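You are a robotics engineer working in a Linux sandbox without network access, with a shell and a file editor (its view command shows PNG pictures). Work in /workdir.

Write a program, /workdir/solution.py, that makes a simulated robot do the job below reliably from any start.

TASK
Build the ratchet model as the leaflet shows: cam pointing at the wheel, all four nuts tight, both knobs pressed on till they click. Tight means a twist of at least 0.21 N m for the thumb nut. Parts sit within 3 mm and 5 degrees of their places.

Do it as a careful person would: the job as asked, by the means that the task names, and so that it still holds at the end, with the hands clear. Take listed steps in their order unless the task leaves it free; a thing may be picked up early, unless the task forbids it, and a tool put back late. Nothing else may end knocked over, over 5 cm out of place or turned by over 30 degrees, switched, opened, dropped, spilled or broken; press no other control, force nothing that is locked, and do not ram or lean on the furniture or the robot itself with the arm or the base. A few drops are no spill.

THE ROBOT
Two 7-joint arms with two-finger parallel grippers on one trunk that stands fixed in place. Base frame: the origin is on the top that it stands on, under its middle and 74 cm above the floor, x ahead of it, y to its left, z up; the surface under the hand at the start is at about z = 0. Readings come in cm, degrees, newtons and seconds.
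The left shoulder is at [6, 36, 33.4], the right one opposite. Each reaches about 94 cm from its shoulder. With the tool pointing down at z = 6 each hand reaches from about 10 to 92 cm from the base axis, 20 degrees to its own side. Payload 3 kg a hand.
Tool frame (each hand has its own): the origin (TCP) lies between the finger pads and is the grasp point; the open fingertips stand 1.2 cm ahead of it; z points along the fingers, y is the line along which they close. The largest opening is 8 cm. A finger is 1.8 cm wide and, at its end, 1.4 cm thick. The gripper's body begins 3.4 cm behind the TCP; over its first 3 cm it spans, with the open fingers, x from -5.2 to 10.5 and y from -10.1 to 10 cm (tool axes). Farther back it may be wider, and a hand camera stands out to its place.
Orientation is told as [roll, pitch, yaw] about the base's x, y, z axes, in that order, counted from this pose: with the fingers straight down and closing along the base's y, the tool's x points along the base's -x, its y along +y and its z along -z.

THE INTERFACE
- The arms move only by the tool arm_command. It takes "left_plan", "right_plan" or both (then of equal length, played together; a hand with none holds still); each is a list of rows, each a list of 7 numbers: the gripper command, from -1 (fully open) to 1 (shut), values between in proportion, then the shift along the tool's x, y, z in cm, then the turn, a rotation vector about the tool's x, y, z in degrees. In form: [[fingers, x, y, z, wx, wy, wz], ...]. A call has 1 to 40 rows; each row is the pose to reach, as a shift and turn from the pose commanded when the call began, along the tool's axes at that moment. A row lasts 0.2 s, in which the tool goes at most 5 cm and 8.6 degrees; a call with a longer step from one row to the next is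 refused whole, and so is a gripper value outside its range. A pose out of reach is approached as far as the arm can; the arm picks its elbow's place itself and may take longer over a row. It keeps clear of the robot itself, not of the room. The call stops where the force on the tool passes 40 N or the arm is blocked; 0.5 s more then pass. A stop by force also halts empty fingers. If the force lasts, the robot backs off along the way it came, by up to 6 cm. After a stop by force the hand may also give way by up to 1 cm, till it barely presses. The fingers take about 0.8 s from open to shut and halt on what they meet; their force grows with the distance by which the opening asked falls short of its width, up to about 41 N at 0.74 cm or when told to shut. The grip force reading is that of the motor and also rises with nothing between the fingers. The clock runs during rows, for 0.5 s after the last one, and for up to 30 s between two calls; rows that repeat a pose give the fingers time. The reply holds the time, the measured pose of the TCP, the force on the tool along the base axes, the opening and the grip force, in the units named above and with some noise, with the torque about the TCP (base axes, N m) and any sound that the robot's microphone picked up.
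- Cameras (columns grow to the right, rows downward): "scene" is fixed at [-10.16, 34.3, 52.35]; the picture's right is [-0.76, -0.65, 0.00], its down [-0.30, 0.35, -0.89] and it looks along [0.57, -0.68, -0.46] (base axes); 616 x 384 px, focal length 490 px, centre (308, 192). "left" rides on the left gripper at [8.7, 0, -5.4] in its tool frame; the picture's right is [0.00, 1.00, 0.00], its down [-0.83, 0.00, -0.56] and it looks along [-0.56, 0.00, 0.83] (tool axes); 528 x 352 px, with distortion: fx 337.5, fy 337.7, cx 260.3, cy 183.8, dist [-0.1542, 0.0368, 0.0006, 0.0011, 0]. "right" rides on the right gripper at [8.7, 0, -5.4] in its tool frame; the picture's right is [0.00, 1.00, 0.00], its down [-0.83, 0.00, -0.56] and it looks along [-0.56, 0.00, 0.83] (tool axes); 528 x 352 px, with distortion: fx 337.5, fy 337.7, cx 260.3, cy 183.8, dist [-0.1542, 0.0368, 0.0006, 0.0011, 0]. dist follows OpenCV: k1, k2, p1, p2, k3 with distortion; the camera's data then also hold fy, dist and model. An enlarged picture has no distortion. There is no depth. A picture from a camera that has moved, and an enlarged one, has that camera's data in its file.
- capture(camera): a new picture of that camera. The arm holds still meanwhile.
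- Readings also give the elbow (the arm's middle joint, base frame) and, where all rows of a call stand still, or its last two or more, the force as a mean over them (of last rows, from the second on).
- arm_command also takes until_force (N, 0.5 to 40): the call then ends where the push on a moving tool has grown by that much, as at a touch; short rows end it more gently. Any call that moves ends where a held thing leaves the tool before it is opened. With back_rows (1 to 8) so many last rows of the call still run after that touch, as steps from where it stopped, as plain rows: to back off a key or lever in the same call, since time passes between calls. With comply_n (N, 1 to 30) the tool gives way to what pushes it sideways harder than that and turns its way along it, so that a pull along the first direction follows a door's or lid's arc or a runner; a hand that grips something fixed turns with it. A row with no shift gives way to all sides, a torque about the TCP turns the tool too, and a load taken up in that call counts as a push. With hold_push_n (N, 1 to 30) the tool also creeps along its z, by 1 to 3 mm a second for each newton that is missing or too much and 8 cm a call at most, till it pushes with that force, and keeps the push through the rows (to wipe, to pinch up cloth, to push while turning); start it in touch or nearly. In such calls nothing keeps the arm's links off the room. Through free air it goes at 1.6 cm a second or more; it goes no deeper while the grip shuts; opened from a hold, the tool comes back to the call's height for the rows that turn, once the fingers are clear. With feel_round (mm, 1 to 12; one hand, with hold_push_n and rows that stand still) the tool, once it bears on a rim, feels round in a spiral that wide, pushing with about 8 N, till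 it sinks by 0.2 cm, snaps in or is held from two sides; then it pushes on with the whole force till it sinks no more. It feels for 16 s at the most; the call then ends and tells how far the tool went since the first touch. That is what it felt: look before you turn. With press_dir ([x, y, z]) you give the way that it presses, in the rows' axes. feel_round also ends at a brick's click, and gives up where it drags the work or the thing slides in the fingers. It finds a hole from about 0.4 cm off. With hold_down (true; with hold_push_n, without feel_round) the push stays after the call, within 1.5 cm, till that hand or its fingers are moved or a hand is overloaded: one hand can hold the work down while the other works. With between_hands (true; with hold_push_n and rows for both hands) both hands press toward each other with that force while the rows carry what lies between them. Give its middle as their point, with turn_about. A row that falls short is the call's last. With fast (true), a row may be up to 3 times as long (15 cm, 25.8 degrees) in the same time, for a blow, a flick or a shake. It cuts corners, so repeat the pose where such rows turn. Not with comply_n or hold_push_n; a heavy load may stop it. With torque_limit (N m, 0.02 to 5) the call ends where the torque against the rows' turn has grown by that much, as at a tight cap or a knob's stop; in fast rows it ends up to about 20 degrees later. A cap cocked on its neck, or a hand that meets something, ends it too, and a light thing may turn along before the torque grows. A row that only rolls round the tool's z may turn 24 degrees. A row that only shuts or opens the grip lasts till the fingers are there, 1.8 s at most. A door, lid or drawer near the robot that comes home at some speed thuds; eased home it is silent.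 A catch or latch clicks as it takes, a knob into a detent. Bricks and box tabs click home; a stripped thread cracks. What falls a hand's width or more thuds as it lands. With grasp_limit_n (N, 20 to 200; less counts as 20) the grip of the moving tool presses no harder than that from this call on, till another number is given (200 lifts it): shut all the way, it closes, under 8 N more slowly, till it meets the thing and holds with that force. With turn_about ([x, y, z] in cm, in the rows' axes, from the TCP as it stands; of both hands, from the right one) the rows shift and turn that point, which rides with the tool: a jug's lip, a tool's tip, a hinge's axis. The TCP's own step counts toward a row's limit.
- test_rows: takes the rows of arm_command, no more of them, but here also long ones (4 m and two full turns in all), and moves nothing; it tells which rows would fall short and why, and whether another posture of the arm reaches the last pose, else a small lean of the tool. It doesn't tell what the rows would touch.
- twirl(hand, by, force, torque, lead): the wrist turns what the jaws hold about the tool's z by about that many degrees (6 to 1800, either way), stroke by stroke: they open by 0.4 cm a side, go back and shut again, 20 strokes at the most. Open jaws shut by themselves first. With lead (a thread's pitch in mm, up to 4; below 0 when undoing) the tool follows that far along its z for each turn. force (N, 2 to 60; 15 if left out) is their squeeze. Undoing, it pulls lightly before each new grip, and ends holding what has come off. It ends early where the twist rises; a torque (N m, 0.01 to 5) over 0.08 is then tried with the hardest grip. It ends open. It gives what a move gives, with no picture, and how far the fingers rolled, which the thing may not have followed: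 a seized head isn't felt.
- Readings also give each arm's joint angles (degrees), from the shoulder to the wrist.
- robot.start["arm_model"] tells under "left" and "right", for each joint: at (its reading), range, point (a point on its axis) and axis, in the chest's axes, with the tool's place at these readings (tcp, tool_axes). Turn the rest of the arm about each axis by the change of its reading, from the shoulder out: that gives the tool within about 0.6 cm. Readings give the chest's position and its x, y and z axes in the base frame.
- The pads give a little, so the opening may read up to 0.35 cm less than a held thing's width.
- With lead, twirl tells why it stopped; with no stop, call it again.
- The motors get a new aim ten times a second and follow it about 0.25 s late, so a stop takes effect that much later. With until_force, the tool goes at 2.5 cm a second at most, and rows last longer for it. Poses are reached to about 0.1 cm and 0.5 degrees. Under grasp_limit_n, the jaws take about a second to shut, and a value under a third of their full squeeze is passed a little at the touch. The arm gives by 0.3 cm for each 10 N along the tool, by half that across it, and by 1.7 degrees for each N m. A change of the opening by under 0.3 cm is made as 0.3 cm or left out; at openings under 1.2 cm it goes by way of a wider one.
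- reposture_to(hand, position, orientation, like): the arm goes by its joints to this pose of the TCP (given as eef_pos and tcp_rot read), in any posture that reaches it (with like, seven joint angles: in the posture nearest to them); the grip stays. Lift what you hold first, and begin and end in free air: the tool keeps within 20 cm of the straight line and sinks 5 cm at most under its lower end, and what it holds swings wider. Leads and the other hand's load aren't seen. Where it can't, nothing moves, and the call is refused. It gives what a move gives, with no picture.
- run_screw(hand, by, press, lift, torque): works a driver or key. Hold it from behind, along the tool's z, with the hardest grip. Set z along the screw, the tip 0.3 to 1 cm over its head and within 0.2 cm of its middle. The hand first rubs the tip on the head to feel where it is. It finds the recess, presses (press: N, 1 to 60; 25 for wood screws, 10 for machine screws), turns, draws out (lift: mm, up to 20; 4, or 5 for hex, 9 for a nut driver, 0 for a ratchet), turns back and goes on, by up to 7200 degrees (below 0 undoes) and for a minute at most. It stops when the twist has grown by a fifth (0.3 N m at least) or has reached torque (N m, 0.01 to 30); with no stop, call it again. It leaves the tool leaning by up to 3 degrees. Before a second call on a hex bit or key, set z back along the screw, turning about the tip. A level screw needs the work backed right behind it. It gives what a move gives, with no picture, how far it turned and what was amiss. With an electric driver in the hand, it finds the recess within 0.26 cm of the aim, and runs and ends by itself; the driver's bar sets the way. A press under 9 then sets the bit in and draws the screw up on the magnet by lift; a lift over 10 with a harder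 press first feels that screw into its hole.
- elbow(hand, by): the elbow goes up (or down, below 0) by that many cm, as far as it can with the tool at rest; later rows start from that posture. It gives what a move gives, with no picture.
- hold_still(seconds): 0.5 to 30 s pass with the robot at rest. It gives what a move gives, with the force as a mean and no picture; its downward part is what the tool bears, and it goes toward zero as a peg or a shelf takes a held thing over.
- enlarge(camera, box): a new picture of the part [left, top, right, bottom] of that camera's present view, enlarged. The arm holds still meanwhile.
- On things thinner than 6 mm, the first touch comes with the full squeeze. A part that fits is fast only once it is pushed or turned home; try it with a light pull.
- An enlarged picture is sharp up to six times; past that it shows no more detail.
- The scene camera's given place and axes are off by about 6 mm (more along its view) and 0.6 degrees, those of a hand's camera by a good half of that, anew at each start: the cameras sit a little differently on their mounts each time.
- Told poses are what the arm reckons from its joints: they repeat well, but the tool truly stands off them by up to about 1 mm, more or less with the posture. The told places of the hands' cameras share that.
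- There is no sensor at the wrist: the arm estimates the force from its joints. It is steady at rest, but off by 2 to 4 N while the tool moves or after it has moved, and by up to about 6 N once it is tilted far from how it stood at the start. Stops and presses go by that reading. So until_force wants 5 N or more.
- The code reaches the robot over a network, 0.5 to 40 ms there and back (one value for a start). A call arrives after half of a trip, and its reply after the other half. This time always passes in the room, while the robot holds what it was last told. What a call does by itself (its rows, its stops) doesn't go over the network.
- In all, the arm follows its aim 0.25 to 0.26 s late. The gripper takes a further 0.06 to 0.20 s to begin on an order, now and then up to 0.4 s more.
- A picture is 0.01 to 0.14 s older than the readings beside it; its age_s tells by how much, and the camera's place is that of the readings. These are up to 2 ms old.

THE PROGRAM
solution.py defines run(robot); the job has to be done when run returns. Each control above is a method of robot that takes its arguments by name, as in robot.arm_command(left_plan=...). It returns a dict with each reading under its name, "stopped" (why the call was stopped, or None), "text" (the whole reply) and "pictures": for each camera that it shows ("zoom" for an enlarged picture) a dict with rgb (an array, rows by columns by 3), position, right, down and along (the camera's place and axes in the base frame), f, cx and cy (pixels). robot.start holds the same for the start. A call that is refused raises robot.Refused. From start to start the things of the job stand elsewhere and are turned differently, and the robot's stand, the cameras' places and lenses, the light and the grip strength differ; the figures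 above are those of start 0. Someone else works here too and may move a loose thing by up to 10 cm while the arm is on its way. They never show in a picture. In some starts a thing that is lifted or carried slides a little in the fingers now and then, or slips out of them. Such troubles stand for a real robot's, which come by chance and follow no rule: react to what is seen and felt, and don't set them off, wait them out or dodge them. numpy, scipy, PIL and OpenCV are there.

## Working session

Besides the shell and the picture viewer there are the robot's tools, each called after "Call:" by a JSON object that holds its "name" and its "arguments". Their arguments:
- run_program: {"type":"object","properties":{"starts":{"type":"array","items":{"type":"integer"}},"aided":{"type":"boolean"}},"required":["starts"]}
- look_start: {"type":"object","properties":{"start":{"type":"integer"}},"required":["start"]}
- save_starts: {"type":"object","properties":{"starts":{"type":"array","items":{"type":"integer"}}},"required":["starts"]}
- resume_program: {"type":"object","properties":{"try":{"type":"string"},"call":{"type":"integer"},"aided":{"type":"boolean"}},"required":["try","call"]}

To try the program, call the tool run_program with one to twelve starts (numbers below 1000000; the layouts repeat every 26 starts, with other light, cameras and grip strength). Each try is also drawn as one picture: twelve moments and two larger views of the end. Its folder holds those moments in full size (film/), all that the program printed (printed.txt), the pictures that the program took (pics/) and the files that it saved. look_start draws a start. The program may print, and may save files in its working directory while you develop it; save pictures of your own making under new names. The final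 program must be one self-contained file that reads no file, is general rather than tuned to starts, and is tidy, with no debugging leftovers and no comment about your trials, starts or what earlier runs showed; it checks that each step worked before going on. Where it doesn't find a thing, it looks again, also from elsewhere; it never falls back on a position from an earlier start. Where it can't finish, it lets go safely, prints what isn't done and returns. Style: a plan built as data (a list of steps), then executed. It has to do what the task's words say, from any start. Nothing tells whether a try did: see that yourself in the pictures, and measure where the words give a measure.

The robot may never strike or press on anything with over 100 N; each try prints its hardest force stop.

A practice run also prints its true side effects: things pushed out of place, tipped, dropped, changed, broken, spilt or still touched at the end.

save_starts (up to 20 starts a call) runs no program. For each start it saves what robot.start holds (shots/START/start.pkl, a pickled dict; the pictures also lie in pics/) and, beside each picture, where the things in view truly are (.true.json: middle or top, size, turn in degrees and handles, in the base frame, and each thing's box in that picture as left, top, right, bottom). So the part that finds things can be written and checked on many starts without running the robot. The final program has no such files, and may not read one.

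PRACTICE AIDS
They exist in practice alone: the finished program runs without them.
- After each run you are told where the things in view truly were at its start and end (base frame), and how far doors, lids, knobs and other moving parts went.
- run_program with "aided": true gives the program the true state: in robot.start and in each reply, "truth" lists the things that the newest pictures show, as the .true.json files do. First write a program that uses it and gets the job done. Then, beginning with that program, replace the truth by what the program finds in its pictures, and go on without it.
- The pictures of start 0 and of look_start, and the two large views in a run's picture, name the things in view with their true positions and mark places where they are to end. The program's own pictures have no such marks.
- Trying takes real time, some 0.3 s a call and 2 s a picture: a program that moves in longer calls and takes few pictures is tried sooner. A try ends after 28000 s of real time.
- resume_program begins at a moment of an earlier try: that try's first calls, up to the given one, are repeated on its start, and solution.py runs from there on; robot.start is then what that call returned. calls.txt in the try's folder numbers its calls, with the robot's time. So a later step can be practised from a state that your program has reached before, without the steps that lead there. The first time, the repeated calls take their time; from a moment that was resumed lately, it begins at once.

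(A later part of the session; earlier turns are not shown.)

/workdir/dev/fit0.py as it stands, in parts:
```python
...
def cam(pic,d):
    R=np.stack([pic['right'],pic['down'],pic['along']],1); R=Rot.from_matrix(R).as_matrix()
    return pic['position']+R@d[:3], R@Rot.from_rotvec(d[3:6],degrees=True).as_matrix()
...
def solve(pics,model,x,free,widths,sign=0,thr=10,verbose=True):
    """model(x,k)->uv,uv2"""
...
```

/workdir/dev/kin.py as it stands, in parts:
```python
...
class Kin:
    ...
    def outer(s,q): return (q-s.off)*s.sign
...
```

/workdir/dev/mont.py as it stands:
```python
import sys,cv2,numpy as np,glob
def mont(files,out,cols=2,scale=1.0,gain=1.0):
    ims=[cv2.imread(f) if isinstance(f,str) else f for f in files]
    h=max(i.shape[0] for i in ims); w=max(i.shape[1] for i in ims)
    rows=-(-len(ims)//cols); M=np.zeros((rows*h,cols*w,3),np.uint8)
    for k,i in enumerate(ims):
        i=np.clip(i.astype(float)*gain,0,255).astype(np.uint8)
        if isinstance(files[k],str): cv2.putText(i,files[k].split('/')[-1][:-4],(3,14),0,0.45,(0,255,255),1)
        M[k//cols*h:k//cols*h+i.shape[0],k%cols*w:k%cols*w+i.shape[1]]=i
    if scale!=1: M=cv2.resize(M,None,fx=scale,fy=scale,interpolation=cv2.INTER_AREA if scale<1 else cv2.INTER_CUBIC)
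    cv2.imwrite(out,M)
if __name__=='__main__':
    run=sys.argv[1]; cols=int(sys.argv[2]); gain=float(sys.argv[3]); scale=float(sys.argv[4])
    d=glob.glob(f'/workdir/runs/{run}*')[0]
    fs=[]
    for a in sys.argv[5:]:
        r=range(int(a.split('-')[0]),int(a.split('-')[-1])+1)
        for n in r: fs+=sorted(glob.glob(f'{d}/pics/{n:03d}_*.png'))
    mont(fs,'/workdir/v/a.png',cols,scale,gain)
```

View /workdir/v/a.png

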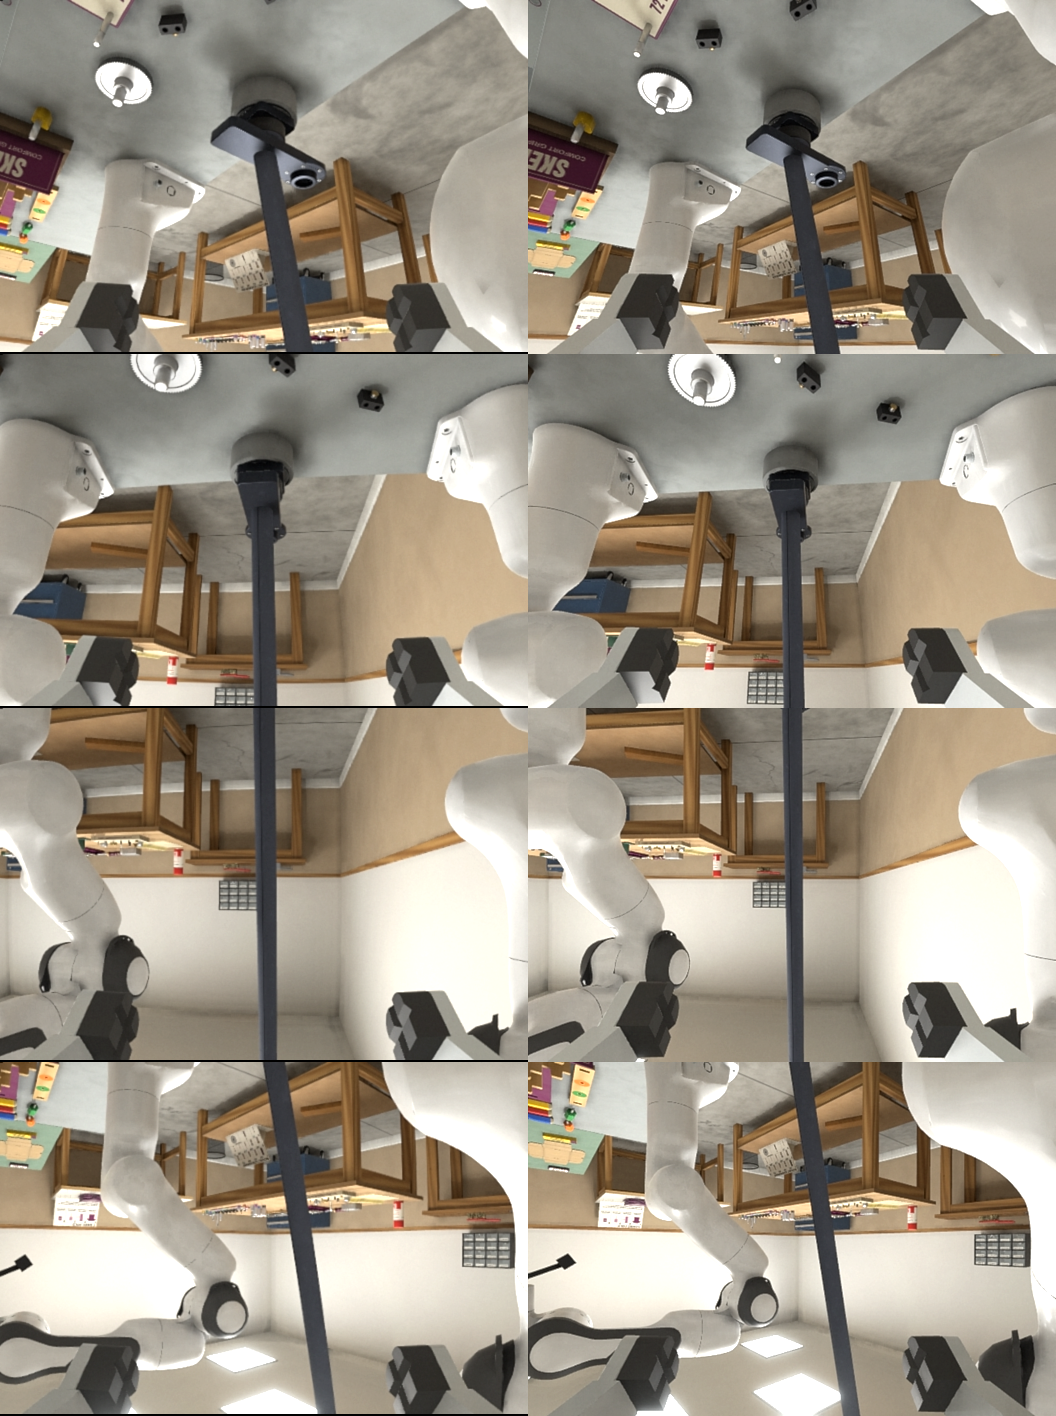

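```bash
cd /workdir; cat > dev/t.py <<'E'
import sys; sys.path.insert(0,'dev')
from fit0 import *
L=pickle.load(open('runs/010_start7/log.pkl','rb'))
Z=[l['pic'] for l in L if l['tag']=='mastz']; d=np.load('dev/cal007.npy')[:6]
print(d)
def ray(k,u,v):
    u=u-528; v=v-354*k
    c,R=cam(Z[k],d); r=R@np.array([(u-Z[k]['cx'])/Z[k]['f'],(v-Z[k]['cy'])/Z[k]['f'],1]); return c,r/np.linalg.norm(r)
def tri(*o):
    A=np.zeros((3,3));b=np.zeros(3)
    for k,u,v in o:
        c,r=ray(k,u,v); M=np.eye(3)-np.outer(r,r); A+=M; b+=M@c
    return np.linalg.solve(A,b)
print(Z[0]['rgb'].shape,Z[0]['f'])
print('post foot',tri((0,795,155),(1,793,512)))
print('plate front a',tri((0,746,135),(1,772,487)))
print('plate front b',tri((0,757,120),(1,806,487)))
print('lens',tri((0,828,178),(1,800,535)))
for k,u,v in ((1,793,446),(1,763,465),(1,822,465),(0,780,90),(0,763,100),(0,821,105)):
    c,r=ray(k,u,v); print('floor',c-r*c[2]/r[2])
# post lines
for (k1,u1,v1),(k2,u2,v2,u3,v3) in (((2,795,720),(3,800,1070,852,1410)),((2,795,885),(3,800,1070,852,1410)),((2,794,1055),(3,800,1070,852,1410)),((1,795,600),(0,795,155,826,350))):
    c,r=ray(k1,u1,v1); c2,a=ray(k2,u2,v2); _,b=ray(k2,u3,v3); n=np.cross(a,b); print('post',c+r*((c2-c)@n)/(r@n))
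E
python3 dev/t.py; for s in 7 2 18; do python3 -c "
import json
d=json.load(open('runs/010_start$s/things.json'))
print(len(d),set(t['name'] for t in d))"; done; cat runs/010_start7/printed.txt | head; python3 - <<'E'
import json,glob
for s in range(26):
    seen={}
    for f in glob.glob(f'/workdir/shots/{s}/pics/*.true.json'):
        d=json.load(open(f))
        for t in (d if isinstance(d,list) else d.get('things',d)):
            seen[(t['name'],tuple(t['centre']))]=t
    print(s,len(seen),[ (t['name'],t['centre'],t['size']) for t in seen.values() if not any(w in t['name'] for w in ('model','bush','wheel','cam','block','spacer','nut','knob'))], [(t['centre'][:2],t['yaw']) for t in seen.values() if 'base' in t['name']])
E
```

```text
[-0.105 -0.238  0.29  -0.273 -0.009 -0.209]
(354, 528, 3) 292.5
post foot [-0.439 -0.674  9.802]
plate front a [7.362 1.653 9.223]
plate front b [ 8.758 -3.427 10.487]
lens [-7.172 -1.416 11.393]
floor [ 4.679 -1.027  0.   ]
floor [0.125 4.862 0.   ]
floor [-0.737 -6.019  0.   ]
floor [ 4.473 -2.566  0.   ]
floor [5.294 1.04  0.   ]
floor [-3.024 -4.577  0.   ]
post [-1.437 -0.669 17.938]
post [-7.63  -0.452 43.74 ]
post [-16.362   0.071  79.103]
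post [-3.102 -0.737 24.415]
16 {'green model pawl', 'yellow selector cam', 'black spring block', 'cover spacer', 'clear model cover', 'ratchet model base', 'toothed ratchet wheel', 'red model pawl', 'wide bronze bush', 'thumb nut'}
16 {'yellow selector cam', 'cover spacer', 'toothed ratchet wheel', 'green model pawl', 'wide bronze bush', 'black spring block', 'red model pawl', 'clear model cover', 'small yellow knob', 'ratchet model base', 'thumb nut', 'big purple knob'}
16 {'yellow selector cam', 'green model pawl', 'toothed ratchet wheel', 'black spring block', 'cover spacer', 'thumb nut', 'wide bronze bush', 'ratchet model base', 'clear model cover', 'red model pawl'}
go [35 40 42] err [-0.05  0.    0.  ] [ 0.   0.  -0.1] dq [ 0.7 -0.1 -0.6  0.1 -0.4  0.   0.3] q [-10. -50.   1. 148.   1.  82.  -9.] dt 3.6 real 0.8 None
refused [ 18.5 -22.   36.4] [ -28.  -84.   26.  162.   42.  122. -144.] it found no way there; nothing moved
refused [ 18.5 -22.   36.4] [ -31.  -86.   28.  161.   42.  124. -147.] it found no way there; nothing moved
go [ 18.5 -22.   36.4] err [ 0.01  0.03 -0.01] [ 0.2 -0.2  0.1] dq [ 4.2  1.4 -1.9  0.6 -0.9 -2.8  2.9] q [ -24.  -82.   25.  162.   41.  119. -141.] dt 7.4 real 1.0 None
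go [33.1 -2.9 35.1] err [-0.   -0.    0.01] [-0.1  0.2  0.2] dq [-1.2  0.1  1.2 -0.2  0.1  0.3 -0.2] q [  31.   -9.   10.  125.   23.   87. -141.] dt 2.8 real 0.8 None
go [35.5 -3.1 49.2] err [ 0.03 -0.04 -0.02] [ 0.1 -0.   0. ] dq [ 4.1 -0.  -4.4  0.   0.1  0.1 -0.4] q [  21.    4.   10.   96.   36.  124. -135.] dt 1.7 real 0.4 None
go [ 22.9 -27.3  49.2] err [-0.03 -0.01 -0.01] [0.  0.2 0.1] dq [ 0.1  0.1 -0.1 -0.  -0.   0.1  0.1] q [ -13.  -47.   -2.  142.   37.  128. -132.] dt 2.3 real 0.6 None
0 16 [] [([33.4, -42.2], -89.0)]
1 16 [] [([26.9, -39.1], -13.0)]
2 16 [] [([22.5, -36.0], 83.0)]
3 16 [] [([20.2, -15.2], 79.0)]
4 16 [] [([32.5, -52.0], -90.0)]
5 16 [] [([19.7, -15.9], -173.0)]
6 16 [] [([30.6, -32.1], -89.0)]
7 16 [] [([30.5, -10.0], -91.0)]
8 16 [] [([32.9, -9.8], -86.0)]
9 16 [] [([27.1, -20.8], 173.0)]
10 16 [] [([22.4, -16.1], 77.0)]
11 16 [] [([32.5, -17.0], -90.0)]
12 16 [] [([29.7, -31.0], -98.0)]
13 16 [] [([30.9, -40.0], 22.0)]
14 16 [] [([32.5, -12.0], -90.0)]
15 16 [] [([24.9, -9.9], 5.0)]
16 16 [] [([32.7, -6.3], -91.0)]
17 16 [] [([32.5, -42.0], -90.0)]
18 16 [] [([30.0, -36.8], -93.0)]
19 16 [] [([19.1, -3.6], -177.0)]
20 16 [] [([25.4, -44.9], 93.0)]
21 16 [] [([31.0, -42.9], -89.0)]
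22 16 [] [([34.9, -12.0], -93.0)]
23 16 [] [([32.5, -12.0], -90.0)]
24 16 [] [([25.2, -12.9], 1.0)]
25 16 [] [([32.6, -40.4], -90.0)]
```

```bash
cd /workdir; python3 -c "
import pickle,cv2,numpy as np,sys
sys.path.insert(0,'dev')
from mont import mont
L=pickle.load(open('runs/009_start7/log.pkl','rb'))
from collections import Counter
print(Counter(l['tag'] for l in L))
ims=[]
for t in 'bushz greenz spacerz nutz yknobz pknobz blockz wheelz camz coverz'.split():
    a=[l for l in L if l['tag']==t]
    for l in (a[0],a[-1]):
        ims.append(l['pic']['rgb'][:,:,::-1])
mont(ims,'v/a.png',4,0.75,1.2)
"
```

```text
Counter({'gripz': 10, 'grip': 5, 'block': 5, 'blockz': 5, 'spacer': 4, 'spacerz': 4, 'yknob': 4, 'yknobz': 4, 'pknob': 4, 'pknobz': 4, 'wheel': 4, 'wheelz': 4, 'cover': 4, 'coverz': 4, 'green': 3, 'greenz': 3, 'red': 3, 'redz': 3, 'cam': 3, 'camz': 3, 'bush': 1, 'bushz': 1, 'nut': 1, 'nutz': 1})
```

View /workdir/v/a.png

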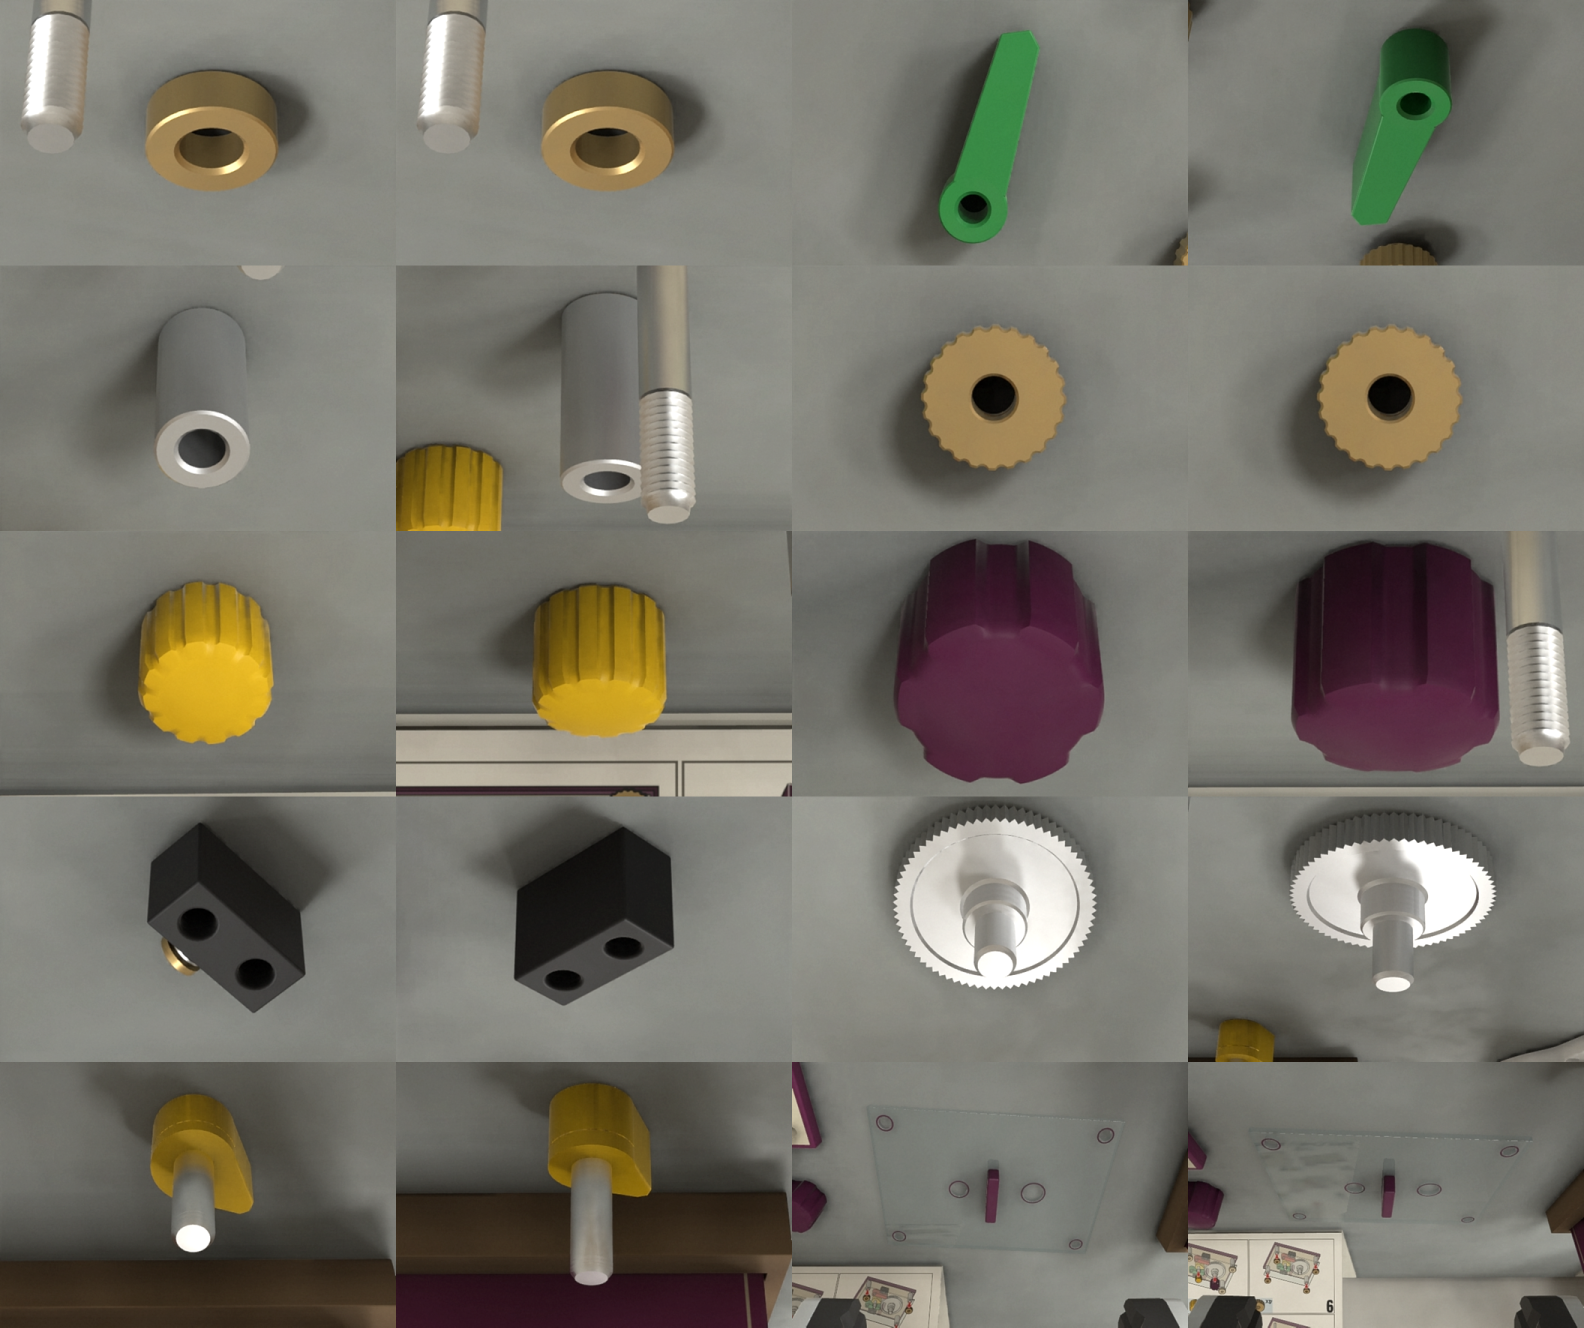

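View /workdir/start0/pics/000_scene.png

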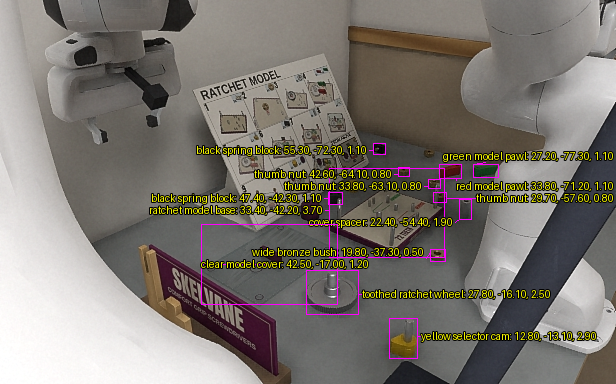

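```bash
cd /workdir; python3 - <<'E'
import pickle,numpy as np
for s in range(26):
    d=pickle.load(open(f'shots/{s}/start.pkl','rb'))
    print(s,d['pictures']['scene']['position'].round(),d['right_eef_pos'],np.round(d['right_joint angles']),d['left_eef_pos'],np.round(d['left_joint angles']))
print({k:(v if k!='rgb' else v.shape) for k,v in d['pictures']['right'].items()})
L=pickle.load(open('runs/009_start7/log.pkl','rb'))
print({k:(v if k!='rgb' else v.shape) for k,v in L[-2]['pic'].items()})
print({k:(v if k!='rgb' else v.shape) for k,v in L[-1]['pic'].items()})
E
```

```text
0 [-10.  34.  52.] [6.64, -66.79, 31.55] [-93. -44.   4. 160.   3.  64. -92.] [59.33, -2.99, 26.0] [32. 23.  5. 98. -2. 59. 38.]
1 [-17.  26. 115.] [42.8, -51.78, 33.6] [-23. -26.  -0. 145.  -0.  61. -23.] [53.32, -3.69, 25.11] [ 36.  17.   4. 109.  -2.  54.  41.]
2 [-10.  -2.  89.] [37.92, -55.46, 29.37] [-33. -28.   1. 153.   1.  55. -32.] [55.02, -10.18, 33.25] [39. 23.  6. 88. -2. 70. 45.]
3 [-6. 22. 87.] [41.62, -50.71, 35.87] [-22. -30.  -1. 144.  -0.  66. -22.] [57.88, -4.52, 34.72] [34. 19.  4. 91. -2. 70. 39.]
4 [-7. 34. 67.] [6.9, -77.96, 28.25] [-89. -18.   0. 146.   0.  52. -89.] [55.62, -4.3, 32.02] [36. 16.  4. 98. -1. 65. 40.]
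5 [  6.   9. 107.] [28.26, -39.46, 33.18] [  6. -68. -13. 168. -12.  80.   4.] [55.43, -7.7, 27.64] [37. 22.  5. 96. -2. 61. 43.]
6 [-4. 12. 94.] [45.01, -49.88, 30.99] [-20. -22.   0. 145.   0.  57. -20.] [57.85, -11.06, 32.91] [40. 28.  3. 80. -1. 72. 43.]
7 [  4.  -5. 101.] [37.73, -41.98, 30.77] [-12. -40.   2. 159.   1.  61. -12.] [55.25, -5.84, 34.14] [37. 17.  4. 95. -1. 68. 41.]
8 [-4. 42. 83.] [26.54, -40.63, 33.11] [  3. -72. -13. 169. -12.  82.   0.] [55.58, -6.98, 25.13] [ -1.  32.  50.  98. -28.  62.  58.]
9 [  3.   0. 108.] [46.32, -51.94, 26.48] [-23. -14.   1. 145.   0.  49. -22.] [60.46, -7.51, 32.69] [35. 28.  5. 81. -2. 72. 40.]
10 [-17.  35.  75.] [33.56, -35.06, 34.78] [  2. -53.   0. 160.   0.  73.   2.] [55.46, -7.27, 35.52] [38. 19.  4. 90. -1. 71. 42.]
11 [-15.  36.  86.] [42.38, -47.85, 35.77] [-17. -30.  -1. 145.  -0.  66. -18.] [57.99, -3.85, 26.78] [33. 22.  5. 98. -2. 60. 39.]
12 [-5. 35. 72.] [40.37, -51.78, 29.92] [-26. -28.   2. 152.   1.  56. -26.] [58.35, -7.05, 32.03] [35. 24.  5. 88. -2. 69. 41.]
13 [ 7. 18. 91.] [6.67, -66.8, 32.72] [-82. -45.  -6. 159.  -5.  66. -85.] [60.49, -7.81, 32.98] [35. 28.  5. 80. -2. 72. 40.]
14 [  7.  14. 108.] [34.61, -44.72, 28.99] [  2. -47. -19. 164. -15.  62.  -4.] [55.53, -7.04, 33.15] [37. 19.  4. 93. -2. 68. 42.]
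15 [  6.  -6. 110.] [27.58, -39.92, 35.83] [  3. -68. -10. 164. -10.  84.   0.] [55.81, -4.28, 34.64] [35. 16.  4. 96. -1. 69. 40.]
16 [  1.   4. 107.] [43.04, -42.96, 25.74] [-14. -24.   3. 156.   2.  49. -12.] [60.97, 3.2, 35.63] [27. 15.  4. 95. -1. 70. 32.]
17 [ -9.  26. 124.] [35.88, -48.78, 31.92] [-25. -41.   2. 158.   1.  63. -24.] [62.39, -7.04, 28.43] [35. 31.  4. 81. -2. 68. 38.]
18 [-11.  -4.  89.] [6.69, -66.77, 30.52] [-82. -44.  -7. 162.  -6.  62. -84.] [51.85, -4.65, 33.32] [ 36.  11.   6. 104.  -1.  65.  42.]
19 [  4. -10. 108.] [42.58, -41.97, 35.31] [ -9. -33.  -0. 147.  -0.  66.  -9.] [57.08, 1.28, 35.3] [ 29.  11.   6. 101.  -1.  68.  35.]
20 [11. 19. 79.] [6.65, -66.75, 28.27] [-93. -42.   4. 164.   3.  58. -91.] [51.92, -7.76, 25.4] [ 40.  19.   4. 105.  -2.  56.  45.]
21 [-4.  6. 91.] [15.63, -65.22, 28.97] [-47. -46. -25. 162. -20.  62. -55.] [59.47, -3.36, 24.86] [33. 25.  4. 97. -2. 58. 38.]
22 [ -5.  -5. 101.] [34.84, -43.68, 34.04] [-12. -48.  -3. 159.  -2.  69. -13.] [55.81, -4.05, 35.78] [32. 15.  7. 95. -2. 70. 40.]
23 [-14.  30.  82.] [34.78, -43.93, 26.79] [  6. -46. -23. 166. -19.  58.  -0.] [55.53, -6.58, 31.49] [37. 19.  4. 95. -2. 66. 42.]
24 [ 1. 29. 92.] [39.65, -48.86, 26.47] [-25. -28.   4. 158.   3.  51. -23.] [55.88, -10.83, 26.82] [ 13.  32.  37.  90. -21.  65.  55.]
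25 [-11.  27.  74.] [6.68, -66.76, 33.16] [-88. -45.  -1. 158.  -1.  67. -88.] [58.88, -10.64, 31.19] [38. 30.  5. 80. -3. 71. 43.]
{'position': array([ -2.  , -66.7 ,  38.42]), 'right': array([0.001 , 1.    , 0.0017]), 'down': array([ 0.8268, -0.0018,  0.5626]), 'along': array([ 5.626e-01,  8.000e-04, -8.268e-01]), 'f': 337.5, 'cx': 260.3, 'cy': 183.8, 'fy': 337.7, 'dist': array([-0.1542,  0.0368,  0.0006,  0.0011,  0.    ]), 'model': 'radial', 'age_s': 0.034, 'rgb': (352, 528, 3)}
{'position': array([27.6 ,  0.38, 17.78]), 'right': array([-1.0e+00,  2.4e-03, -8.0e-04]), 'down': array([4.000e-04, 4.969e-01, 8.679e-01]), 'along': array([ 0.0024,  0.8679, -0.4969]), 'f': 337.5, 'cx': 260.3, 'cy': 183.8, 'fy': 337.7, 'dist': array([-0.1542,  0.0368,  0.0006,  0.0011,  0.    ]), 'model': 'radial', 'age_s': 0.019, 'rgb': (352, 528, 3)}
{'position': array([27.61,  0.38, 17.78]), 'right': array([-1.0e+00,  1.8e-03, -6.0e-04]), 'down': array([3.000e-04, 4.972e-01, 8.677e-01]), 'along': array([ 0.0018,  0.8677, -0.4972]), 'f': 1338.3, 'cx': 261.4, 'cy': 180.2, 'age_s': 0.026, 'rgb': (354, 528, 3)}
```

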